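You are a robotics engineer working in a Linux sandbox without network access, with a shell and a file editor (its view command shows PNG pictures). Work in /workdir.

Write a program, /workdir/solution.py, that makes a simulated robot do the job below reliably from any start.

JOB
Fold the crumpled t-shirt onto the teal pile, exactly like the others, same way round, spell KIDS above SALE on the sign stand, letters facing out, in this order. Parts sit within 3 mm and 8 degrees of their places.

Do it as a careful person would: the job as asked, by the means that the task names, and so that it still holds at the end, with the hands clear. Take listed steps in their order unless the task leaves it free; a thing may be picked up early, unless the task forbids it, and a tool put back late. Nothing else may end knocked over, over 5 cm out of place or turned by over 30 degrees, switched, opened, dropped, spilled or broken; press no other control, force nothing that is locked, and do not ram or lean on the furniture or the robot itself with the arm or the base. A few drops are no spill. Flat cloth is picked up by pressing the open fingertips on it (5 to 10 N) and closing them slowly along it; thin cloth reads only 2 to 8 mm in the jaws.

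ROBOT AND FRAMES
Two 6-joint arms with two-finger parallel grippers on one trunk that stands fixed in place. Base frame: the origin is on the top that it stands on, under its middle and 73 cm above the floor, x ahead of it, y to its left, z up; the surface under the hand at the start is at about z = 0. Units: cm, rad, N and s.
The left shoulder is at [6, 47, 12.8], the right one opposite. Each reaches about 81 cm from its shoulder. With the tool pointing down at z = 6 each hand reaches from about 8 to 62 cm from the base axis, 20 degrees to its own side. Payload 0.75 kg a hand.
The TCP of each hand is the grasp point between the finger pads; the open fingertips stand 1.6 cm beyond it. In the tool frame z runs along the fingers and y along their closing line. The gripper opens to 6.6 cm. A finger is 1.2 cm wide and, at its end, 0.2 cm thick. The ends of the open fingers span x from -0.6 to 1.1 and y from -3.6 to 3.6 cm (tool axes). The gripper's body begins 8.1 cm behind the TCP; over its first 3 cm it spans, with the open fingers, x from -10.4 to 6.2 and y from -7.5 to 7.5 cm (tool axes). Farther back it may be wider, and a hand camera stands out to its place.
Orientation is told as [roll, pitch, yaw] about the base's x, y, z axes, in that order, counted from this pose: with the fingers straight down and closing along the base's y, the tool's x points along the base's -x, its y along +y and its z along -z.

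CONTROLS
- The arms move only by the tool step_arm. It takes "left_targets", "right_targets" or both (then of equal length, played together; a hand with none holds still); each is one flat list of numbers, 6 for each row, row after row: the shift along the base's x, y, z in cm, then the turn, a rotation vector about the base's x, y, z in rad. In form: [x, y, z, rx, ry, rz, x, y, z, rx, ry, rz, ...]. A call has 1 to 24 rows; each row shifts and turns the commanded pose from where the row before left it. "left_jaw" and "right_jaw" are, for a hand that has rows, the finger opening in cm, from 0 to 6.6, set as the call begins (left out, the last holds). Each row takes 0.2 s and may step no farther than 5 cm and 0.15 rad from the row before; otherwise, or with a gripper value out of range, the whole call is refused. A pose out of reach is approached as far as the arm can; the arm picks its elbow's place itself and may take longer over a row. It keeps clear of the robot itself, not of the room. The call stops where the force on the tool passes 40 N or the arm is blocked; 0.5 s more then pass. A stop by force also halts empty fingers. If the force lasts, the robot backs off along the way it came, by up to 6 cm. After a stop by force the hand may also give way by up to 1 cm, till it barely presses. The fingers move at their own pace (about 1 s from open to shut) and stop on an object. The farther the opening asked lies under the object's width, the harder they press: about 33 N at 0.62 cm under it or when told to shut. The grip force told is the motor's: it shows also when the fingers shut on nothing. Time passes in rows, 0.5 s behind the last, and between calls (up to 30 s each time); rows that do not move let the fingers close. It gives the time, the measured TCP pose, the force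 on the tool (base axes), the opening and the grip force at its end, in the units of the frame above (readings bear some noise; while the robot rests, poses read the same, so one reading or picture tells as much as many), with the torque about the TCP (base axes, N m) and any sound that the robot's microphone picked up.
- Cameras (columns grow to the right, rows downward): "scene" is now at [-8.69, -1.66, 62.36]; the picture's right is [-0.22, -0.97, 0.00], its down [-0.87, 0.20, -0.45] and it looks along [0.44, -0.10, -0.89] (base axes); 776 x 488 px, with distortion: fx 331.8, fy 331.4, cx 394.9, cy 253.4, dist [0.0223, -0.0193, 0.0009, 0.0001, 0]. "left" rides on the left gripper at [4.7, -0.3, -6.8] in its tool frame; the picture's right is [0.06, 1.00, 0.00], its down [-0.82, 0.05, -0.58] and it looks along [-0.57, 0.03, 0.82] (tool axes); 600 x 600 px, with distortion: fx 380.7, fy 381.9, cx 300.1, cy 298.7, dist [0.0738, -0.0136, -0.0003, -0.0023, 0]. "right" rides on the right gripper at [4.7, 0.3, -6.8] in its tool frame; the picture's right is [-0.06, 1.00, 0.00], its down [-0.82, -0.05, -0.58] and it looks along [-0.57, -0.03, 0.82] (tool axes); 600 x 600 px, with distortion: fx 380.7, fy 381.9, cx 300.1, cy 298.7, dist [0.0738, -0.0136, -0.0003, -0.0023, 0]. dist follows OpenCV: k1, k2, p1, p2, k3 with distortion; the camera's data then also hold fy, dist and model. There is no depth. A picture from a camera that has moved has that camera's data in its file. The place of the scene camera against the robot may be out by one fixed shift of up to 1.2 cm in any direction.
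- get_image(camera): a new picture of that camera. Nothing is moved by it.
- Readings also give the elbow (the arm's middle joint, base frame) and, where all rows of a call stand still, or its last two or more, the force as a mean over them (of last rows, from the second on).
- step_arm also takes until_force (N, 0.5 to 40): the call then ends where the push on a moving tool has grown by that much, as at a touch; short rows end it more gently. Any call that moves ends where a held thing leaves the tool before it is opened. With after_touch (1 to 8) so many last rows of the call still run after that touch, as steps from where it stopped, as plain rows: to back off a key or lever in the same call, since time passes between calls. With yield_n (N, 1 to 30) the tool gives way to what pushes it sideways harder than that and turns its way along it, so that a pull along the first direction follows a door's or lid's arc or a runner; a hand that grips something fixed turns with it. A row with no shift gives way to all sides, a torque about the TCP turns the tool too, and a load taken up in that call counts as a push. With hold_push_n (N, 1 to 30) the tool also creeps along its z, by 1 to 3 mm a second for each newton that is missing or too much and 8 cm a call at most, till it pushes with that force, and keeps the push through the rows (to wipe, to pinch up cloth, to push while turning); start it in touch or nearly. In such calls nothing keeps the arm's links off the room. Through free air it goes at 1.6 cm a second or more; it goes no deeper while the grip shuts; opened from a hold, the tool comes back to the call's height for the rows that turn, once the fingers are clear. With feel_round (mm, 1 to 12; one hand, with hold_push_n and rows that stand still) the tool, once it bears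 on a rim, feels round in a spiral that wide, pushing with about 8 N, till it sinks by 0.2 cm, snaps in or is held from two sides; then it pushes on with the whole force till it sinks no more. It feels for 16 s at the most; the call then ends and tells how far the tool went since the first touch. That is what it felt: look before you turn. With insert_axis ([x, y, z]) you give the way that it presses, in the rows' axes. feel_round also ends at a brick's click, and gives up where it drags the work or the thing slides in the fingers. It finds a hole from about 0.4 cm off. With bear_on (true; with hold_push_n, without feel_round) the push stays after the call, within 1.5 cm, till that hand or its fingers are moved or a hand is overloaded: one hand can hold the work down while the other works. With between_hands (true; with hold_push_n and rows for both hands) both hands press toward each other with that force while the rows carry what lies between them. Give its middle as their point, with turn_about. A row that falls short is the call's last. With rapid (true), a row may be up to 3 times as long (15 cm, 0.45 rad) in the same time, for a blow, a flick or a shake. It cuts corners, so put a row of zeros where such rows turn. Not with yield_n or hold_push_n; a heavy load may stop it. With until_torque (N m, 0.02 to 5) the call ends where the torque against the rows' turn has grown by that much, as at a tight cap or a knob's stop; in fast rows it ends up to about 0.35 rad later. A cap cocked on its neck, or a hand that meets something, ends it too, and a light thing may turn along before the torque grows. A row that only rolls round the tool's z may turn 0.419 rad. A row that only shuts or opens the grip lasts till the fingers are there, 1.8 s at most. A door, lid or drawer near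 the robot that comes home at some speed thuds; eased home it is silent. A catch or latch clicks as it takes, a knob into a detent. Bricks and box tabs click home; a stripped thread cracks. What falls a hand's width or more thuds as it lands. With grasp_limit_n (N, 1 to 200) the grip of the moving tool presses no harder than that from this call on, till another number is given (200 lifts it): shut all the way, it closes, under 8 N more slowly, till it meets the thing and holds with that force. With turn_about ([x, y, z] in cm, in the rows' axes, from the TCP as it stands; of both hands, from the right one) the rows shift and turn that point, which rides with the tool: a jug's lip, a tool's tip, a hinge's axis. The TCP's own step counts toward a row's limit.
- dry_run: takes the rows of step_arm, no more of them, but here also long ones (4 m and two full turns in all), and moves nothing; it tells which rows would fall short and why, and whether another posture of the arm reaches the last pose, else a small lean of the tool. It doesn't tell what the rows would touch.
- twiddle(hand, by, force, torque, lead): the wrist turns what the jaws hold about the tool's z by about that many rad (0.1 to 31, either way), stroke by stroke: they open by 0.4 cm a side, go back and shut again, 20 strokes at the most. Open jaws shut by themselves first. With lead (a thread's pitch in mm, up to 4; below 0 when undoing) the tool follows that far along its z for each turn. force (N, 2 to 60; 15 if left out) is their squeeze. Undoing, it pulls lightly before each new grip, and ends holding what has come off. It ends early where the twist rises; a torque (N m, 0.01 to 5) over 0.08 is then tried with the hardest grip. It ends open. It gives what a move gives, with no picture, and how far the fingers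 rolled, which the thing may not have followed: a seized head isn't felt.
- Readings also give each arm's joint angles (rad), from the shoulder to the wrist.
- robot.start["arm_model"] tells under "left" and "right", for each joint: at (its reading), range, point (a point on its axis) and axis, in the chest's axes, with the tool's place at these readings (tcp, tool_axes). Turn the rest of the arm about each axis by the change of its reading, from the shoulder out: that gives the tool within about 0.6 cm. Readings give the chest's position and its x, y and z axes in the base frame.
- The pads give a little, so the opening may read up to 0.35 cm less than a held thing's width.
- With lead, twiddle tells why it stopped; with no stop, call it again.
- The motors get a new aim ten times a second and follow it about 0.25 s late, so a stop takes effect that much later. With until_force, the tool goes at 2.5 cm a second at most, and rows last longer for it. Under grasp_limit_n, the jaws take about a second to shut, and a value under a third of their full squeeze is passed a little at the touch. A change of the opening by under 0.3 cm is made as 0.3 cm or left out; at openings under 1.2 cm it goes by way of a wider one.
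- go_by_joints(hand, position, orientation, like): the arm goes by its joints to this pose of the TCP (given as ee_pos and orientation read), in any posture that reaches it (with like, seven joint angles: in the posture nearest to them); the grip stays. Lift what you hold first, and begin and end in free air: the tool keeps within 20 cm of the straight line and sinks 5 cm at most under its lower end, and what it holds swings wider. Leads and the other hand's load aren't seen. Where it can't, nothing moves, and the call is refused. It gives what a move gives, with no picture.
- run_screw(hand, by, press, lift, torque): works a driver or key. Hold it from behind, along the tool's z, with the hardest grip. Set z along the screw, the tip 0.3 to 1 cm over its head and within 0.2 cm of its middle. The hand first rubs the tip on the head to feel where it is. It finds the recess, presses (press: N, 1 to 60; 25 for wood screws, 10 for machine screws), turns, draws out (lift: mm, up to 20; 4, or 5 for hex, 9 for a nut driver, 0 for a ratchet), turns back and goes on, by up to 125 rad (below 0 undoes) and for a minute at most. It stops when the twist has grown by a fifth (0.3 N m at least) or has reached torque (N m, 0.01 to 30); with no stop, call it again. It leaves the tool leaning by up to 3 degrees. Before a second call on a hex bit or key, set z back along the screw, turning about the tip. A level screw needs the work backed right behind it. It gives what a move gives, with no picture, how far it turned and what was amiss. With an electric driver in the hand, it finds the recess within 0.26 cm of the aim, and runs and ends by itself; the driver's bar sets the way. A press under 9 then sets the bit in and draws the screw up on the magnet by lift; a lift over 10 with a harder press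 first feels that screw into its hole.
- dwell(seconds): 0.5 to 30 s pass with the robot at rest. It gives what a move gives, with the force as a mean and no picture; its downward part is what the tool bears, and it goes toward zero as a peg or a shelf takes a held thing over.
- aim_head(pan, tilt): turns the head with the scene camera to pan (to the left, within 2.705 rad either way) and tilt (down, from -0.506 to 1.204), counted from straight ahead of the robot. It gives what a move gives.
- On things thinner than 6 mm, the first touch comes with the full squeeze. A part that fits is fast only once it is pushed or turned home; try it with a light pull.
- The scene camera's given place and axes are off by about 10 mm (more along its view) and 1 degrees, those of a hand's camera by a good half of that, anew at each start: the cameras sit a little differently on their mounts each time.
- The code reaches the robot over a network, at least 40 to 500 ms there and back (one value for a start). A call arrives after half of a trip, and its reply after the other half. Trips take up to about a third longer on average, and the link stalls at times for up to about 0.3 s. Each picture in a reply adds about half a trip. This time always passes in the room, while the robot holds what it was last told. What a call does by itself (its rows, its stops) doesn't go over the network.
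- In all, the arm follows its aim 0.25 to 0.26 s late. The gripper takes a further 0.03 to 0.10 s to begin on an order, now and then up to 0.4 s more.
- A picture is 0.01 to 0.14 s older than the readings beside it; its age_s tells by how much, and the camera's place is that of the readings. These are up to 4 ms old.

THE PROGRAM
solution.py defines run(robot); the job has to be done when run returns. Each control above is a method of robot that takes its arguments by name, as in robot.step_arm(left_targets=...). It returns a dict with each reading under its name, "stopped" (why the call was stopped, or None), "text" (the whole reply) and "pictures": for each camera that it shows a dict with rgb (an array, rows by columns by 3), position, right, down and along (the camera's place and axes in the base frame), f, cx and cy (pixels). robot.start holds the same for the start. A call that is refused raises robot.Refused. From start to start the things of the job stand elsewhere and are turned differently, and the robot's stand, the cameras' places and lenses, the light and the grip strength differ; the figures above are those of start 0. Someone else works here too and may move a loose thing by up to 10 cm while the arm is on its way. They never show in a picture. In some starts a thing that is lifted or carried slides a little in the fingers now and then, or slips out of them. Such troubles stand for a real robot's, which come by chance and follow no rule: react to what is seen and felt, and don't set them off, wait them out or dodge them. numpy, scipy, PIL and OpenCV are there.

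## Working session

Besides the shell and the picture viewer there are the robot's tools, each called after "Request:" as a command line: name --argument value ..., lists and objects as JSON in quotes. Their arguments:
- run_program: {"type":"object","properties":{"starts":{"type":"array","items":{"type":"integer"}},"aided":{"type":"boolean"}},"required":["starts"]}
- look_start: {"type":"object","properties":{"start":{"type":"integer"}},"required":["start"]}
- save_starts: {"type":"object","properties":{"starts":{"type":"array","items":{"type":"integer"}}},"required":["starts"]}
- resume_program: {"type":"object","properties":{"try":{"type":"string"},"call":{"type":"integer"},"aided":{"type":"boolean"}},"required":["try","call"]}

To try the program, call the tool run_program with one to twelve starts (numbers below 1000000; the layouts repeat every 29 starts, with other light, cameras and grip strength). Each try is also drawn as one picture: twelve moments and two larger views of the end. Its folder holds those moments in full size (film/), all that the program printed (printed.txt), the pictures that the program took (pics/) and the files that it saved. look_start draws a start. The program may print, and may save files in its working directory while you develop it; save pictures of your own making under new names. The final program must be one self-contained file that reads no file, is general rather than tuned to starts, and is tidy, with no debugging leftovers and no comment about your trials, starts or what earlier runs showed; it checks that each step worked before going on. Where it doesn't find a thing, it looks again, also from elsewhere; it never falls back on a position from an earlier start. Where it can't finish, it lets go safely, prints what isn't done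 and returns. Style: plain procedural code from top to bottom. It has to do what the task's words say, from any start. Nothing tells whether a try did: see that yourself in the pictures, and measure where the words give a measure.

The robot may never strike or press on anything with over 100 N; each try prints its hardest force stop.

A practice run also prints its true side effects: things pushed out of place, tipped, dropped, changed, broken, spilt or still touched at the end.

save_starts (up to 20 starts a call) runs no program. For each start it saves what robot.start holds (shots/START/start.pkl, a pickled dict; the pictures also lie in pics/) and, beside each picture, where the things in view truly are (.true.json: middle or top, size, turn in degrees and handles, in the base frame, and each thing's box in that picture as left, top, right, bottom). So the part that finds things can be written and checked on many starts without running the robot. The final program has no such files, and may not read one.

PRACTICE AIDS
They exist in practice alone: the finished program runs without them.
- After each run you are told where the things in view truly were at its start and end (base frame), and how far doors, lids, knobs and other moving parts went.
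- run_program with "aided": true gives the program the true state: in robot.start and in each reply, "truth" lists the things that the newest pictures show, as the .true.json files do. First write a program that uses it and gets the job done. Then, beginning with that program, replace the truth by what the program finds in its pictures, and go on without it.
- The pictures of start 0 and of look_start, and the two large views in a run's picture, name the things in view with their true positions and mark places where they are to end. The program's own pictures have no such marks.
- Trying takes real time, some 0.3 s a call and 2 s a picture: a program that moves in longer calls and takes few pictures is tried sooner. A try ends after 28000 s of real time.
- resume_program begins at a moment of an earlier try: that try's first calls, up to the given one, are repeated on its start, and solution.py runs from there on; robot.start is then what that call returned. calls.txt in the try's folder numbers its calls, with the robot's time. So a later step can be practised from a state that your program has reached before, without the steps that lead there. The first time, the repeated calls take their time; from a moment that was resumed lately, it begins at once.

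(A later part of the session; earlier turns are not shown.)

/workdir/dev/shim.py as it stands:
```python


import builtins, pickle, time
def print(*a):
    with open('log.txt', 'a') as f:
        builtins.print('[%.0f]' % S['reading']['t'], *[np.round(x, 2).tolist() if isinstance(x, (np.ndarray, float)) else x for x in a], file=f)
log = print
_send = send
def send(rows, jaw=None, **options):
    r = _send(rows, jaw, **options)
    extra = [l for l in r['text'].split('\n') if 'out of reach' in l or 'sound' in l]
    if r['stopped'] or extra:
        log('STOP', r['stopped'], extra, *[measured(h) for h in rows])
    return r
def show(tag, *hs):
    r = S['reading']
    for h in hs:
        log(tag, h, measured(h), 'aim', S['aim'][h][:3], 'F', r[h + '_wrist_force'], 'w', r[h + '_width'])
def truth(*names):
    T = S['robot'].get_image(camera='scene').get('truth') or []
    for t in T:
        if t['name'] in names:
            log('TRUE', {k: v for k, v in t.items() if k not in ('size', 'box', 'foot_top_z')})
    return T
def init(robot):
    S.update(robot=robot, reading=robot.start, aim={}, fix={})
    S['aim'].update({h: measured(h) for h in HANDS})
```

```bash
cd /workdir && ls && ls src dev tmp && cat build.sh && wc -l src/*.py && cat src/a_motion.py
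```

```text
__pycache__
build.sh
dev
pics
runs
shots
solution.py
src
start0
tmp
dev:
e1.py
e10.py
e11.py
e12.py
e13.py
e14.py
e15.py
e16.py
e17.py
e18.py
e19.py
e2.py
e20.py
e21.py
e22.py
e3.py
e4.py
e5.py
e6.py
e7.py
e8.py
e9.py
g1.py
lib0.py
lib1.py
lib2.py
r1.py
shim.py

src:
a_motion.py
b_see.py
c_things.py
d_stand.py
e_spread.py

tmp:
cl.py
common.py
dev.py
fit0.py
fit1.py
fits.pkl
m.png
m0.png
m1.png
m2.png
m3.png
m4.png
show.py
t.py
t2.py
top.py
tops.py
#!/bin/sh
# usage: build.sh [dev script]
cd /workdir
if [ -n "$1" ]; then cat src/[a-y]_*.py dev/shim.py dev/$1.py > solution.py; else cat src/*.py | grep -v '#dbg' > solution.py; fi
python -m py_compile solution.py
  208 src/a_motion.py
  134 src/b_see.py
  152 src/c_things.py
   59 src/d_stand.py
  169 src/e_spread.py
  722 total
import itertools
import re
import cv2
import numpy as np
from scipy.ndimage import binary_fill_holes, gaussian_filter1d
from scipy.optimize import least_squares, minimize
from scipy.spatial.transform import Rotation as Rot

# Lengths are in cm and angles in rad. A pose is (x, y, z, roll, lean x, lean y): the roll about
# a thing's own z, and the way in which its underside leans from straight down. A hand's fingers
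# point along its own -z and close along its y, and its camera rides on its -x side.
LEFT, RIGHT = HANDS = ('left', 'right')
SIDE = {LEFT: 1, RIGHT: -1}
OTHER = {LEFT: RIGHT, RIGHT: LEFT}
SHOULDER = {h: np.array([6., 47. * SIDE[h], 12.8]) for h in HANDS}
PI = np.pi
OPEN = 6.6
S = {}


class Trouble(Exception):
    """A step has not worked."""


# ---------------------------------------------------------------- geometry

def wrap(angle, period=2 * PI):
    return (angle + period / 2) % period - period / 2


def unit(angle):
    return np.array([np.cos(angle), np.sin(angle)])


def bearing(v):
    return np.arctan2(v[1], v[0])


def turned(points, angle):
    return np.asarray(points, float) @ np.array([unit(angle), unit(angle + PI / 2)])


def norm(v):
    return np.linalg.norm(v, axis=-1)


def attitude(pose):
    return Rot.from_rotvec([pose[5], -pose[4], 0]) * Rot.from_euler('z', pose[3])


def pose_of(point, turn, near):
    down = turn.apply([0, 0, -1])
    lean = unit(bearing(down)) * np.arccos(np.clip(-down[2], -1, 1))
    roll = (attitude([0, 0, 0, 0, *lean]).inv() * turn).as_rotvec()[2]
    return np.r_[point, near + wrap(roll - near), lean]


def upright(x, y, z, roll):
    return np.array([x, y, z, roll, 0, 0], float)


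def placed(points, pose):
    """Points of a thing's own frame, in the base frame."""
    return np.asarray(points, float) @ attitude(pose).as_matrix().T + pose[:3]


def local(points, pose):
    return (np.asarray(points, float) - pose[:3]) @ attitude(pose).as_matrix()


def shifted(pose, point, roll=0):
    return np.r_[placed(point, pose), pose[3] + roll, pose[4:]]


# ---------------------------------------------------------------- moving the arms

def azimuth(hand, point):
    return bearing(np.asarray(point[:2]) - SHOULDER[hand][:2])


def roll_for(hand, point, closing):
    """The roll nearest to the arm's own at which the fingers close along a bearing."""
    return azimuth(hand, point) + wrap(closing - PI / 2 - azimuth(hand, point), PI)


def measured(hand):
    point = S['reading'][hand + '_ee_pos']
    near = S['aim'][hand][3] if hand in S['aim'] else azimuth(hand, point)
    return pose_of(point, Rot.from_euler('xyz', S['reading'][hand + '_orientation']), near)


def width(hand):
    return S['reading'][hand + '_width']


def pointing(lean):
    angle = norm(lean)[..., None]
    return np.concatenate([lean * np.sinc(angle / PI), -np.cos(angle)], -1)


def within_reach(hand, point, leans):
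    """Which leans the arm can take at a point, clear of the trunk and with its elbow kept in."""
    fingers = pointing(leans)
    wrist = point - 20 * fingers - SHOULDER[hand]
    span, way = norm(wrist), np.arctan2(wrist[:, 1], wrist[:, 0])
    slope = np.arcsin(wrist[:, 2] / span) + np.arccos(np.minimum((span ** 2 + 30.6 ** 2 - 30 ** 2) / (61.2 * span), 1))
    elbow = 30.6 * np.c_[np.cos(slope) * np.cos(way), np.cos(slope) * np.sin(way), np.sin(slope)]
    forearm = (wrist - elbow) / 30
    under = np.cross(np.c_[-np.sin(way), np.cos(way), 0 * way], forearm)
    return ((span > 14) & (span < np.interp(point[2], (10, 45), (58.5, 54))) & (wrist[:, 0] > 1.8 + .235 * abs(wrist[:, 1]))
            & (elbow[:, 1] + SHOULDER[hand][1] > min(-49, point[1]))
            & ((forearm * fingers).sum(1) > np.cos(2.11)) & ((under * fingers).sum(1) > .1))


def reachable(hand, pose):
    """The pose with the nearest lean that the arm can take."""
    if within_reach(hand, pose[:3], pose[None, 4:])[0]:
        return pose
    lean = pose[4:]
    for span in (2.2, .2, .03):
        leans = lean + np.mgrid[-1:1:61j, -1:1:61j].reshape(2, -1).T * span
        leans = leans[within_reach(hand, pose[:3], leans)]
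        if len(leans):
            lean = leans[norm(leans - pose[4:]).argmin()]
    return np.r_[pose[:4], lean]


def rows_of(track):
    axes = Rot.concatenate([attitude(pose) for pose in track])
    return np.c_[np.diff(track[:, :3], axis=0), (axes[1:] * axes[:-1].inv()).as_rotvec()]


def plan(ways, step):
    """Cuts each hand's way into poses one row apart, the hands keeping in time."""
    tracks = {h: S['aim'][h][None] for h in ways}
    for goals in zip(*ways.values()):
        legs = {}
        for h, goal in zip(ways, goals):
            start = tracks[h][-1]
            end = reachable(h, np.r_[goal, [start[3], 0, 0][len(goal) - 3:]].astype(float))
            legs[h] = np.linspace(start, end, 2 + int(max(norm(end[:3] - start[:3]) / 4, norm(end[3:] - start[3:]) / .3)))
        marks = np.linspace(0, 1, max(len(leg) for leg in legs.values()))
        for h, leg in legs.items():
            legs[h] = np.array([reachable(h, p) if 0 < m < 1 else p for m, p in zip(marks, np.linspace(leg[0], leg[-1], len(marks)))])
        effort = [np.maximum(norm(d[:, :3]) / step, (abs(d[:, 3]) ** 2 + norm(d[:, 4:]) ** 2) ** .5 / .135)
                  for d in (np.diff(leg, axis=0) for leg in legs.values())]
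        clock = np.r_[0, np.cumsum(np.max(effort, 0) + 1e-6)]
        for count in range(int(np.ceil(clock[-1] - .001)) or 1, 400):
            ticks = np.linspace(0, clock[-1], count + 1)
            cut = {h: np.array([np.interp(ticks, clock, column) for column in leg.T]).T for h, leg in legs.items()}
            if all(norm(rows_of(c)[:, 3:]).max() < .149 for c in cut.values()):
                break
        tracks = {h: np.r_[tracks[h], cut[h][1:]] for h in ways}
    return tracks


def send(rows, jaw=None, **options):
    for h in rows:
        options[h + '_targets'] = [float(v) for v in np.ravel(rows[h])]
        if jaw is not None:
            options[h + '_jaw'] = jaw
    S['reading'] = S['robot'].step_arm(**options)
    return S['reading']


def follow(ways, step=4.5, jaw=None, detours=5, **options):
    """Takes the hands through their poses. False where they were stopped or fell short."""
    tracks = plan(ways, step)
    last = len(next(iter(tracks.values()))) - 1
    for first in range(0, last, 24):
        reply = send({h: rows_of(tracks[h][first:first + 25]) for h in ways}, jaw, **options)
        short = re.search(r'as far as the arm can: row (\d+)', reply['text'])
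        if reply['stopped'] or short:
            S['aim'].update({h: measured(h) for h in ways})
            done = first + int(short[1]) if short else last
            if reply['stopped'] or done >= last or not detours:
                return False
            rest = {h: tracks[h][min(done + 2, last):] for h in ways}
            return follow(rest, 4.99, jaw, detours - 1, **options)
    S['aim'].update({h: tracks[h][-1] for h in ways})
    return True


def move(hand, *poses, **options):
    return follow({hand: poses}, **options)


def hold(hands, rows=1, jaw=None, **options):
    return send({h: np.zeros((rows, 6)) for h in hands}, jaw, **options)


def settle(hands, within=.3, tries=2):
    """Makes up for the sag and the friction of the joints."""
    for _ in range(tries):
        miss = {h: np.clip(S['aim'][h][:3] - measured(h)[:3], -2.5, 2.5) for h in hands}
        if max(norm(m) for m in miss.values()) > within:
            send({h: np.r_[miss[h], 0, 0, 0] for h in hands})


def rise(hands, height, **options):
    return follow({h: [S['aim'][h] + [0, 0, max(0, height - S['aim'][h][2]), 0, 0, 0]] for h in hands}, **options)


def park(hands=HANDS):
    """Takes the hands out of the head camera's view of the table."""
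    if min(S['aim'][h][2] for h in hands) < 15:
        rise(hands, 16)
    follow({h: [(24, 44 * SIDE[h], 32, 0)] for h in hands})
```

```bash
cd /workdir && cat src/b_see.py src/c_things.py
```

```text
# ---------------------------------------------------------------- pictures

def look(camera):
    view = dict(S['robot'].get_image(camera=camera)['pictures'][camera])
    view['at'] = np.array(view['position'], float)
    view['axes'] = np.array([view['right'], view['down'], view['along']], float)
    return corrected(view, S['fix'].get(camera, np.zeros(6)))


def corrected(view, fix):
    """The view with its camera shifted and turned, both in the camera's own axes."""
    return dict(view, at=view['at'] + fix[:3] @ view['axes'], axes=Rot.from_rotvec(fix[3:]).as_matrix() @ view['axes'])


def project(view, points):
    local = (np.asarray(points, float) - view['at']) @ view['axes'].T
    x, y = (local[..., i] / np.maximum(local[..., 2], .1) for i in (0, 1))
    k1, k2, p1, p2, _ = view.get('dist', np.zeros(5))
    r2 = np.minimum(x * x + y * y, 2.5)
    radial = 1 + k1 * r2 + k2 * r2 * r2
    u = x * radial + 2 * p1 * x * y + p2 * (r2 + 2 * x * x)
    v = y * radial + p1 * (r2 + 2 * y * y) + 2 * p2 * x * y
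    return np.stack([view['f'] * u + view['cx'], view.get('fy', view['f']) * v + view['cy']], -1)


def level_grid(xs, ys, z, cell):
    x, y = np.meshgrid(np.arange(*xs, cell), np.arange(*ys, cell), indexing='ij')
    return np.stack([x, y, np.full_like(x, z)], -1)


def sample(view, grid, image=None):
    """What the picture shows at a grid of points."""
    pixels = project(view, grid).astype(np.float32)
    image = np.asarray(view['rgb'] if image is None else image, np.float32)
    return cv2.remap(image, pixels[..., 0], pixels[..., 1], cv2.INTER_LINEAR)


def tinted(view, grid=None):
    """Red, green and blue as shares of the table's own, in the picture or at a grid of points."""
    rgb = np.asarray(view['rgb'], np.float32) if grid is None else sample(view, grid)
    return np.moveaxis(rgb / S['table'], -1, 0)


def blobs(mask, least=1):
    """The connected parts of a mask, the largest first."""
    count, labels, stats, _ = cv2.connectedComponentsWithStats(mask.astype(np.uint8))
    return [labels == i for i in 1 + np.argsort(-stats[1:, 4]) if stats[i, 4] >= least]


def corners(box):
    return np.array(list(itertools.product(*box)), float)


def cover(view, shapes, margin=0):
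    """The part of the picture that some convex shapes take up, each given by its corners."""
    mask = np.zeros(view['rgb'].shape[:2], np.uint8)
    for shape in shapes:
        cv2.fillConvexPoly(mask, cv2.convexHull(project(view, shape).astype(np.int32)), 1)
    return cv2.dilate(mask, np.ones((2 * margin + 1,) * 2)) > 0


def finger_shapes(hand):
    gap = width(hand) / 2
    finger = np.r_[corners([(-.5, .5), (gap, gap + .2), (-1.6,)]), corners([(-2.5, 4), (gap, gap + 3), (4,)])]
    return [placed(finger * [1, side, 1], measured(hand)) for side in (1, -1)]


# ---------------------------------------------------------------- setting the cameras right

def camera_fix(view, marks, doubt, noise):
    """The shift and turn of a camera that bring known points onto their pixels."""
    def misses(fix):
        seen = project(corrected(view, fix), [point for point, _ in marks]) - [pixel for _, pixel in marks]
        return np.r_[seen.ravel() / noise, fix / doubt]
    return least_squares(misses, np.zeros(6), loss='soft_l1', f_scale=1.5).x


def fingertip_mark(view, empty, pose):
    """Where the tip of a shut hand shows to the head, found against a picture without the hand."""
    tip = placed([0, 0, -1.6], pose)
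    guess = project(view, tip)
    ahead = guess - project(view, pose[:3])
    green, before = tinted(view)[1], tinted(empty)[1]
    spots = np.argwhere(cv2.blur(1. * ((green < .62 * before) & (green < .5)), (2, 2)) > .7)[:, ::-1] - .5
    spots = spots[norm(spots - guess) < 28]
    if len(spots) < 20:
        return None
    ahead = ahead / norm(ahead)
    reach = spots @ ahead
    pixel = spots[reach > reach.max() - 5].mean(0)
    pixel = pixel + (reach.max() + .5 - pixel @ ahead) * ahead
    return (tip, pixel) if norm(pixel - guess) < 22 else None


def own_fingertip_marks(hand, view):
    """Where the corners of the open fingertips show to the hand's own camera, over the bare table."""
    grey = cv2.GaussianBlur(view['rgb'].mean(2), (0, 0), .8)
    marks = []
    for side in (1, -1):
        tip = np.array([0, side * width(hand) / 2, -1.6])
        middle, inward, near = project(view, placed([tip, tip - [0, side, 0], tip - [1, 0, 0]], measured(hand)))
        inward, near = ((p - middle) / norm(p - middle) for p in (inward, near))
        left, top = middle.astype(int) - 60
        patch = grey[top:top + 120, left:left + 120]
        spots = np.argwhere(blobs(patch < np.percentile(patch, [2, 70]).mean())[0])[:, ::-1] + [left, top]
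        for x, way in ((-.5, near + .9 * inward), (.5, inward - .2 * near)):
            reach = spots @ way
            marks.append((placed(tip + [x, 0, 0], measured(hand)), spots[reach > reach.max() - .7].mean(0)))
    return marks


def calibrate():
    """Sets all three cameras right by where they see the fingertips."""
    S['robot'].aim_head(pan=0, tilt=.95)
    park()
    empty = look('scene')
    S['table'] = np.median(sample(empty, level_grid((10, 60), (-20, 20), 0, 1)), (0, 1))
    marks = []
    for x, y, z, back, inward in ((12, 20, 17, .8, .2), (36, 12, 17, 0, .6), (52, 9, 7, 0, .6)):
        for height in sorted({17, z}, reverse=True):
            follow({h: [(x, y * SIDE[h], height, 0, -back, -inward * SIDE[h])] for h in HANDS}, jaw=0)
        view = look('scene')
        marks += filter(None, [fingertip_mark(view, empty, measured(h)) for h in HANDS])
    if len(marks) < 3:
        raise Trouble('the head camera does not see the hands')
    S['fix']['scene'] = camera_fix(empty, marks, [.9, .9, 1.3, .015, .015, .015], 2)
    follow({h: [(50, 12 * SIDE[h], 8, 0)] for h in HANDS}, jaw=OPEN)
    hold(HANDS, 2, OPEN)
    for hand in HANDS:
        view = look(hand)
        S['fix'][hand] = camera_fix(view, own_fingertip_marks(hand, view), [.5, .5, .6, .008, .008, .008], 1)
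    park()


# ---------------------------------------------------------------- finding rigid things

# A solid is a list of boxes, each given by its spans in x, y and z. The stand and the blocks
# face their own +y, and the pile has its collars toward its own +x.
PITCH = 3.2
TIERS = ((-2.8, 4.6), (2.8, .8))
STAND_OUTLINE = [((-6.8, 6.8), (-4.5, 4.5), (0, .8))] + [((-6.8, 6.8), (y - 1.8, y + 1.8), (0, z + .7)) for y, z in TIERS]
STAND = (STAND_OUTLINE[:1] + [((-6.8, 6.8), (-4.5, -1.1), (.8, 4.6))]
         + [((-6.8, 6.8), (y + dy - .25, y + dy + .25), (z, z + .7)) for y, z in TIERS for dy in (-1.55, 1.55)]
         + [((x - .3, x + .3), (y - 1.3, y + 1.3), (z, z + .44)) for y, z in TIERS for x in np.arange(-2, 3) * PITCH])
PILE = [((-11.2, 9.9), (-9.2, 9.2), (0, 4))]
PILE_TOP = 4.2


def fit_outline(view, mask, solid, guess):
    """The pose on the table at which a solid's outline covers a mask best, and how well it does."""
    corner = np.array([columns.min(), rows.min()]) - 30
    patch = np.pad(mask, 30)[rows.min():rows.max() + 61, columns.min():columns.max() + 61]
    shapes = np.array([corners(box) for box in solid])

    def misfit(place):
        drawn = np.zeros(patch.shape, np.uint8)
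        for pixels in project(view, placed(shapes, upright(*place[:2], 0, place[2]))):
            cv2.fillConvexPoly(drawn, cv2.convexHull(((pixels - corner) * 16).astype(np.int32)), 255, cv2.LINE_AA, 4)
        drawn = drawn / 255
        return 1 - drawn[patch].sum() / (patch.sum() + drawn[~patch].sum())

    simplex = np.array(guess) + np.r_[np.zeros((1, 3)), np.diag([1.2, 1.2, .2])]
    best = minimize(misfit, guess, method='Nelder-Mead', options=dict(initial_simplex=simplex, xatol=.02, fatol=.001))
    return upright(*best.x[:2], 0, wrap(best.x[2])), 1 - best.fun


def visible_edges(solid, eye):
    """Points along those edges of a solid that an eye sees, and the edges' directions."""
    low, high = np.moveaxis(np.array(solid, float), -1, 0)
    points, ways = [], []
    for box in solid:
        for a, b in itertools.combinations(corners(box), 2):
            if np.count_nonzero(a - b) == 1:
                count = max(1, int(norm(b - a) / .25))
                points += list(np.linspace(a, b, 2 * count + 1)[1::2])
                ways += count * [(b - a) / norm(b - a)]
    points, ways = np.array(points)[:, None], np.array(ways)[:, None]
    beside = [points + .02 * (i * np.roll(ways, 1, 2) + j * np.roll(ways, 2, 2)) for i in (-1, 1) for j in (-1, 1)]
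    sharp = sum(((p > low) & (p < high)).all(2).any(1) for p in beside) % 2 == 1
    enter, leave = np.sort([(bound - points) / (eye - points + 1e-9) for bound in (low + .01, high - .01)], 0)
    keep = sharp & ~(leave.min(2) > np.maximum(enter.max(2), 0)).any(1)
    return points[keep, 0], ways[keep, 0]


def edge_picture(view, hidden=()):
    """Brightness and tint, left blank where other things stand in front."""
    red, green, blue = np.moveaxis(np.log(view['rgb'].astype(np.float32) + 15), -1, 0)
    picture = np.dstack([cv2.GaussianBlur(green, (0, 0), .9), cv2.GaussianBlur(2 * red - green - blue, (0, 0), 1.3)])
    picture[cover(view, hidden, 5)] = np.nan
    return picture


def fit_edges(view, picture, solid, guess, doubt):
    """The pose near a guess at which a solid's edges lie best on a picture's, and how well they do."""
    points, ways = visible_edges(solid, local(view['at'], guess))
    offsets, each = np.arange(-70., 71), np.arange(len(points))
    change, seeds = np.zeros(6), np.random.default_rng(0).normal(size=(600, 6)) * [1.3, 1.3, 1, 1, 1, 1]
    for blurs in ((4, 4, 3, 3, 2, 2, 1.5), (2, 1.5, 1.5, 1, 1, 1)):
        pose = guess + change * doubt
        pixels = project(view, placed(points, pose))
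        along = project(view, placed(points + .1 * ways, pose)) - pixels
        normals = along[:, ::-1] * [1, -1] / norm(along)[:, None]
        slopes = np.transpose([((project(view, placed(points, pose + d / 10)) - pixels) * normals).sum(1) * 10 for d in np.diag(doubt)])
        lines = (pixels[:, None] + offsets[:, None] * normals[:, None]).astype(np.float32)
        shades = cv2.remap(picture, lines[..., 0], lines[..., 1], cv2.INTER_LINEAR, borderValue=(np.nan,) * 2)
        steps = norm(np.gradient(shades, axis=1))
        crest = (steps > np.roll(steps, 1, 1)) & (steps >= np.roll(steps, -1, 1))
        edges = np.where(crest, steps ** 2 / (steps ** 2 + .03 ** 2), np.where(np.isnan(steps), .08, 0))
        for blur in blurs:
            weights, sums = (gaussian_filter1d(e, blur, axis=1) * blur * 2.5 for e in (edges * crest, edges * crest * offsets))
            spots = np.clip(np.rint(seeds @ slopes.T) + 70, 0, 140).astype(int)
            firmness = weights[each, spots] @ (slopes[:, :, None] * slopes[:, None]).reshape(-1, 36)
            pulls = sums[each, spots] @ slopes - 4 * blur ** 2 * change
            seeds = np.linalg.solve(firmness.reshape(-1, 6, 6) + 4 * blur ** 2 * np.eye(6), pulls[..., None])[..., 0]
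        scores = (gaussian_filter1d(edges, 1.5, axis=1) * 3.76)[each, spots].sum(1) - ((seeds + change) ** 2).sum(1)
        change = change + seeds[scores.argmax()]
        seeds = np.random.default_rng(0).normal(size=(200, 6)) * .25
    seen = ~np.isnan(steps[:, 70])
    return guess + change * doubt, (scores.max() - .3 * (~seen).sum()) / max(seen.sum(), 40)


def table_blobs(view, mask, areas):
    """The parts of a mask that lie over the table and have a fitting size, each with its middle."""
    grid = level_grid((2, 58), (-30, 66), 2.5, .5)
    for blob in map(binary_fill_holes, blobs(cv2.medianBlur(mask.astype(np.uint8), 5), 400)):
        cells = grid[sample(view, grid, blob) > .5]
        if areas[0] < len(cells) / 4 < areas[1]:
            yield blob, cells.mean(0)[:2]


def teal(red, green, blue):
    return (red < .8 * green) & (blue < 1.19 * green) & (blue > .93 * green) & (green > .15)


def see_stand(view):
    red, green, _ = tinted(view)
    fits = [fit_outline(view, blob, STAND_OUTLINE, (*middle, turn))
            for blob, middle in table_blobs(view, (green < .58) & (red > 1.1 * green), (90, 240))
            for turn in np.arange(8) * PI / 4]
    pose, match = max(fits, key=lambda fit: fit[1], default=(None, 0))
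    return pose if match > .8 else None


def stand_from_above(hand, guess):
    """The stand's pose as a hand's camera sees it, with all of it in view."""
    view = look(hand)
    picture = edge_picture(view, finger_shapes(hand))
    fits = [fit_edges(view, picture, STAND, shifted(guess, [x, y, 0]), np.array([.7, .7, .5, .06, .05, .05]))
            for x in (-2.4, 0, 2.4) for y in (-2.4, 0, 2.4)]
    best = max(fits, key=lambda fit: fit[1])[0]
    # The pockets repeat, so the edges also fit one pocket along; there the outline takes in bright table.
    poses = [shifted(best, [x, 0, 0]) for x in (0, -PITCH, PITCH)]
    shades = [picture[cover(view, [placed(corners(box), pose) for box in STAND_OUTLINE]), 0] for pose in poses]
    best = poses[np.argmax([np.nansum(np.nanmedian(shades[0]) + .35 - shade) for shade in shades])]
    return fit_edges(view, picture, STAND, best, np.array([.4, .4, .5, .03, .04, .04]))


def see_pile(view):
    fits = [fit_outline(view, blob, PILE, (*middle, 0)) for blob, middle in table_blobs(view, teal(*tinted(view)), (380, 750))]
    pose, match = max(fits, key=lambda fit: fit[1], default=(None, 0))
    return pose if match > .75 else None


def see_tray(view):
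    """The tray's outline on the table."""
    grid = level_grid((8, 58), (-62, 0), 1, .5)
    red, green, blue = tinted(view, grid)
    trays = blobs(cv2.medianBlur(np.uint8((blue > 1.2 * green) & (red < .9 * green) & (green > .15)), 3), 300)
    return cv2.boxPoints(cv2.minAreaRect(grid[trays[0], :2].astype(np.float32))) if trays else None


def find(see, name):
    """Looks for a thing with the head, if need be with the hands away and the head turned."""
    for pan in (0, 0, .25, -.25):
        if pan:
            S['robot'].aim_head(pan=pan, tilt=.95)
        thing = see(look('scene'))
        if pan:
            S['robot'].aim_head(pan=0, tilt=.95)
        if thing is not None:
            return thing
        park()
    raise Trouble('cannot find ' + name)
```

```bash
cd /workdir && cat src/d_stand.py src/e_spread.py dev/shim.py dev/r1.py
```

```text
# ---------------------------------------------------------------- moving the stand

STAND_GRIP = np.array([0, -2.8, 4.3])
STAND_ASIDE = upright(9.7, 25, 0, PI / 2)


def grip_stand(stand, goal):
    """Takes the stand by its upper tier. Gives the hand's roll against the stand."""
    turns = [(half, *(wrap(p[3] + half - azimuth(LEFT, p)) for p in (stand, goal))) for half in (0, PI)]
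    half, twist, _ = min(turns, key=lambda turn: max(abs(turn[1]), abs(turn[2])))
    roll = azimuth(LEFT, stand) + twist
    above = shifted(upright(*stand[:3], roll), [-2.5, 0, 18])
    rise([LEFT], 18)
    move(LEFT, above, jaw=5.6)
    stand, match = stand_from_above(LEFT, stand)
    for attempt in range(5):
        if match < .55:
            raise Trouble('the hand does not see the stand')
        hover = shifted(stand, STAND_GRIP + [0, 0, 4])
        hover[3] = roll + wrap(stand[3] + half - roll)
        if attempt and norm(hover[:2] - measured(LEFT)[:2]) < .25:
            break
        move(LEFT, hover, step=3)
        settle([LEFT], .15)
        view = look(LEFT)
        stand, match = fit_edges(view, edge_picture(view, finger_shapes(LEFT)), STAND, stand, np.array([.7, .7, .4, .03, .02, .02]))
    if not move(LEFT, S['aim'][LEFT] - [0, 0, 4, 0, 0, 0], step=1, until_force=20):
        raise Trouble('the fingers do not go down beside the stand')
    hold([LEFT], 1, 0)
    print('grip', stand, match, width(LEFT))
    if abs(width(LEFT) - 3.5) > .4:
        raise Trouble('the stand is not in the grip')
    return half


def carry_stand(goal, by, lift):
    """Sets the stand down at a goal, turning it at a place where there is room."""
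    up = np.array([0, 0, lift, 0, 0, 0])
    for _ in range(5):
        stand = find(see_stand, 'the stand')
        if norm((stand - goal)[:2]) < 3.2 and abs(wrap(stand[3] - goal[3])) < .25:
            return stand
        try:
            half = grip_stand(stand, goal)
            start = S['aim'][LEFT]
            end = np.r_[placed(STAND_GRIP, goal)[:2], start[2:]]
            end[3] = azimuth(LEFT, end) + wrap(goal[3] + half - azimuth(LEFT, end))
            move(LEFT, start + up, np.r_[by, start[2:]] + up, np.r_[by, end[2:]] + up, end + up, step=2.5)
            if width(LEFT) > 2:
                settle([LEFT])
                move(LEFT, np.r_[S['aim'][LEFT][:2], start[2] - .1, S['aim'][LEFT][3:]], step=1.2)
        except Trouble as trouble:
            print(trouble)
        hold([LEFT], 1, 5.6)
        rise([LEFT], 14, step=3)
        park([LEFT])
    raise Trouble('the stand cannot be moved')


# ---------------------------------------------------------------- spreading the shirt

MAT = level_grid((2, 66), (-36, 38), .3, .25)
BODY = 31.3
OPEN_HEM = .88


def shirt_cells():
    """The points of the table that the shirt covers, as the head sees it."""
    view = look('scene')
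    pile = cover(view, [placed(corners(PILE[0]) * 1.15, S['pile'])])
    mask = cv2.medianBlur(np.uint8(teal(*tinted(view, MAT)) & (sample(view, MAT, pile) < .5)), 3)
    parts = blobs(cv2.morphologyEx(mask, cv2.MORPH_CLOSE, np.ones((5, 5))), 800)
    if not parts:
        raise Trouble('the shirt is not in sight')
    return MAT[binary_fill_holes(parts[0]), :2]


def tip_toward(cells, way, size=3.):
    """The middle of the bit of cloth that stands out farthest along a bearing."""
    tip = cells[(cells @ unit(way)).argmax()]
    return cells[norm(cells - tip) < size].mean(0)


def let_go(hands, jaw=5.5):
    hold(hands, 1, jaw)
    rise(hands, 12)


def nip(spots, jaw=5.5, slides=None, above=10):
    """Presses the open fingertips on the cloth and closes them along it. True if all hands have hold."""
    hands = list(spots)
    follow({h: [(*spots[h][:2], above, *spots[h][2:])] for h in hands}, jaw=jaw)
    follow({h: [(*spots[h][:2], 3.4, *spots[h][2:])] for h in hands}, step=2.5)
    settle(hands, tries=1)
    hold(hands, 4, hold_push_n=4)
    slides = {h: np.r_[slides[h] if slides else (0, 0), 0, 0, 0, 0] for h in hands}
    send({h: np.outer([.4, .3, .3, 0, 0], slides[h]) for h in hands}, 0, hold_push_n=4)
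    S['aim'].update({h: measured(h) - [0, 0, .5, 0, 0, 0] for h in hands})
    show('nip', *hands)
    return all(width(h) > .12 for h in hands)


def carry(ways, **options):
    """Moves hands that hold cloth."""
    follow(ways, **options)
    if S['reading']['stopped'] or min(width(h) for h in ways) < .07:
        raise Trouble('the cloth has slipped')


def abreast(points, apart, rolls=(0, 0)):
    """Ways for both hands, side by side along the lane, through points given by x and z."""
    return {h: [(x, S['lane'] + SIDE[h] * apart / 2, z, roll) for x, z in points] for h, roll in zip(HANDS, rolls)}


def take_tip(hand, choose, above=10):
    """Nips the place that is chosen from the shirt's outline."""
    for attempt in range(4):
        spot = choose(shirt_cells(), 3. + attempt)
        if nip({hand: (*spot, azimuth(hand, spot) + (0, .6, -.6, 0)[attempt])}, above=above):
            return
        let_go([hand])
        park([hand])
    raise Trouble('the cloth cannot be picked up')


def trail(hand):
    """Hangs the shirt from one hand and draws it out. Gives the chooser of the tip that hung lowest."""
    lane, side = S['lane'], SIDE[hand]
    carry({hand: [(*S['aim'][hand][:2], 14), (38, lane + side, 55, -.9 * side)]})
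    carry({hand: [(26, lane + 13 * side, 27, -1.1 * side), (17, lane + 25 * side, 14, -1.1 * side)]})
    grip = S['aim'][hand][:2]
    return lambda cells, size: tip_toward(cells, bearing(cells[norm(cells - grip).argmax()] - grip), size)


def lay_toward(apart):
    """Hangs the shirt between the hands and draws it onto the table, toward the robot."""
    carry({h: [(*S['aim'][h][:2], 13)] for h in HANDS})
    carry(abreast([(38, 30), (55, 42)], apart))
    carry(abreast([(50, 32), (20, 3.5)], apart), step=4)


def find_hem(cells):
    """The edge that looks most like an open hem: its middle, its outward bearing and how good it is."""
    found = []
    for way in np.radians(np.arange(-180, 180, 3)):
        own = turned(cells, -way)
        low = own.min(0) - 25
        area = np.zeros((240, 240), np.float32)
        np.add.at(area, tuple(np.minimum((own - low) * 2, 239).astype(int).T), 1 / 16)
        body, around = (cv2.boxFilter(area, -1, (across, along), anchor=(across // 2, 39), normalize=False)
                        for across, along in ((60, 40), (76, 48)))
        score = (2 * body - around) / (30 * 20)
        best = np.unravel_index(score.argmax(), score.shape)
        found.append((turned(np.add(best, (1, 0)) / 2 + low, way), way, score.max()))
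    return max(found, key=lambda hem: hem[2])


def bare_hem():
    """From any heap: gets the shirt by two tips that leave its hem lying open, and lets go."""
    hand = LEFT
    take_tip(hand, lambda cells, size: tip_toward(cells, 2.4, size), above=14)
    for turn in range(4):
        choose = trail(hand)
        keep = turn > 0 and norm(choose(shirt_cells(), 3) - S['aim'][hand][:2]) > 25
        if not keep:
            let_go([hand])
            park([hand])
        hand = OTHER[hand]
        take_tip(hand, choose)
        if keep:
            break
    else:
        raise Trouble('the shirt does not hang out')
    changes = []
    while True:
        lay_toward(min(44, norm((S['aim'][LEFT] - S['aim'][RIGHT])[:3]) + 1))
        cells = shirt_cells()
        print('hem', *find_hem(cells))
        if find_hem(cells)[2] > OPEN_HEM or len(changes) == 4:
            break
        hand = LEFT if tip_toward(cells, 0)[1] > S['lane'] else RIGHT
        hand = OTHER[hand] if changes[-2:] == [hand, hand] else hand
        changes.append(hand)
        let_go([hand])
        park([hand])
        take_tip(hand, lambda cells, size: tip_toward(cells, .6 * SIDE[hand], size))
    let_go(HANDS)
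    park()


def print_shows(grid):
    red, green, blue = tinted(look('scene'), grid)
    return np.count_nonzero((blue < .65 * green) & (red > .85 * green) & (green > .3)) > 60


def lay_by_hem(cells, middle, way):
    """Lifts the shirt by its hem's corners and lays it out on its front, or else a quarter turn toward that."""
    lane, along = S['lane'], way + PI / 2
    along = along if unit(along) @ [-.4, 1] > 0 else along + PI
    ends = cells[norm(cells - middle) < 21]
    spots = {}
    for h in HANDS:
        outward, sideways = unit(way), SIDE[h] * unit(along)
        corner = ends[(ends @ (outward + sideways)).argmax()]
        near = cells[norm(cells - corner) < 5]
        spot = outward * (np.percentile(near @ outward, 90) - 1.4) + sideways * (np.percentile(near @ sideways, 90) - 1.6)
        spots[h] = (*spot, roll_for(h, spot, along))
    if not nip(spots, 4.5):
        raise Trouble('the hem cannot be picked up')
    rolls = [spots[h][2] - wrap(along - PI / 2) for h in HANDS]

    def pair(x, y, z, turn):
        return {h: [(*(unit(PI / 2 + turn) * SIDE[h] * 13.7 + (x, y)), z, azimuth(h, (x, y)) + np.clip(roll + turn - azimuth(h, (x, y)), -2.5, 2.5))]
                for h, roll in zip(HANDS, rolls)}

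    turn = wrap(along - PI / 2)
    for step in (pair(*middle, 14, turn), pair(38, lane, 32, turn / 2), pair(36, lane, 47, 0)):
        carry(step)
    if print_shows(np.roll(level_grid((lane - 12, lane + 12), (6, 34), 36, .25), 1, -1)):
        for step in (pair(36, lane + 6, 46, -PI / 4), pair(36, lane + 12, 42, -PI / 2), pair(36, lane + 8, 30, -PI / 2), pair(36, lane - 13, 3.5, -PI / 2)):
            carry(step)
    else:
        carry(abreast([(18, 47)], 27.4, rolls))
        carry(abreast([(18, 44), (22, 40), (47, 8), (54, 3)], 27.4, rolls), step=4.9)
    let_go(HANDS, 4)
    park()


import builtins, pickle, time
def print(*a):
    with open('log.txt', 'a') as f:
        builtins.print('[%.0f]' % S['reading']['t'], *[np.round(x, 2).tolist() if isinstance(x, (np.ndarray, float)) else x for x in a], file=f)
log = print
_send = send
def send(rows, jaw=None, **options):
    r = _send(rows, jaw, **options)
    extra = [l for l in r['text'].split('\n') if 'out of reach' in l or 'sound' in l]
    if r['stopped'] or extra:
        log('STOP', r['stopped'], extra, *[measured(h) for h in rows])
    return r
def show(tag, *hs):
    r = S['reading']
    for h in hs:
        log(tag, h, measured(h), 'aim', S['aim'][h][:3], 'F', r[h + '_wrist_force'], 'w', r[h + '_width'])
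def truth(*names):
    T = S['robot'].get_image(camera='scene').get('truth') or []
    for t in T:
        if t['name'] in names:
            log('TRUE', {k: v for k, v in t.items() if k not in ('size', 'box', 'foot_top_z')})
    return T
def init(robot):
    S.update(robot=robot, reading=robot.start, aim={}, fix={})
    S['aim'].update({h: measured(h) for h in HANDS})

def run(robot):
    init(robot)
    calibrate()
    print('fix', S['fix']['scene'] * [1,1,1,57,57,57], S['fix']['left'][:3], S['fix']['right'][:3])
    S['pile'] = find(see_pile, 'the pile')
    S['lane'] = np.clip(find(see_tray, 'the tray')[:, 1].max() + 20, -5, 0)
    print('pile', S['pile'], 'lane', S['lane'])
    carry_stand(STAND_ASIDE, (20, 23), 5.5)
    try:
        bare_hem()
    except Trouble as t:
        print(t)
    hem_corners(shirt_cells())
    pickle.dump({k: v for k, v in S.items() if k not in ('robot', 'reading')}, open('S.pkl', 'wb'))
```

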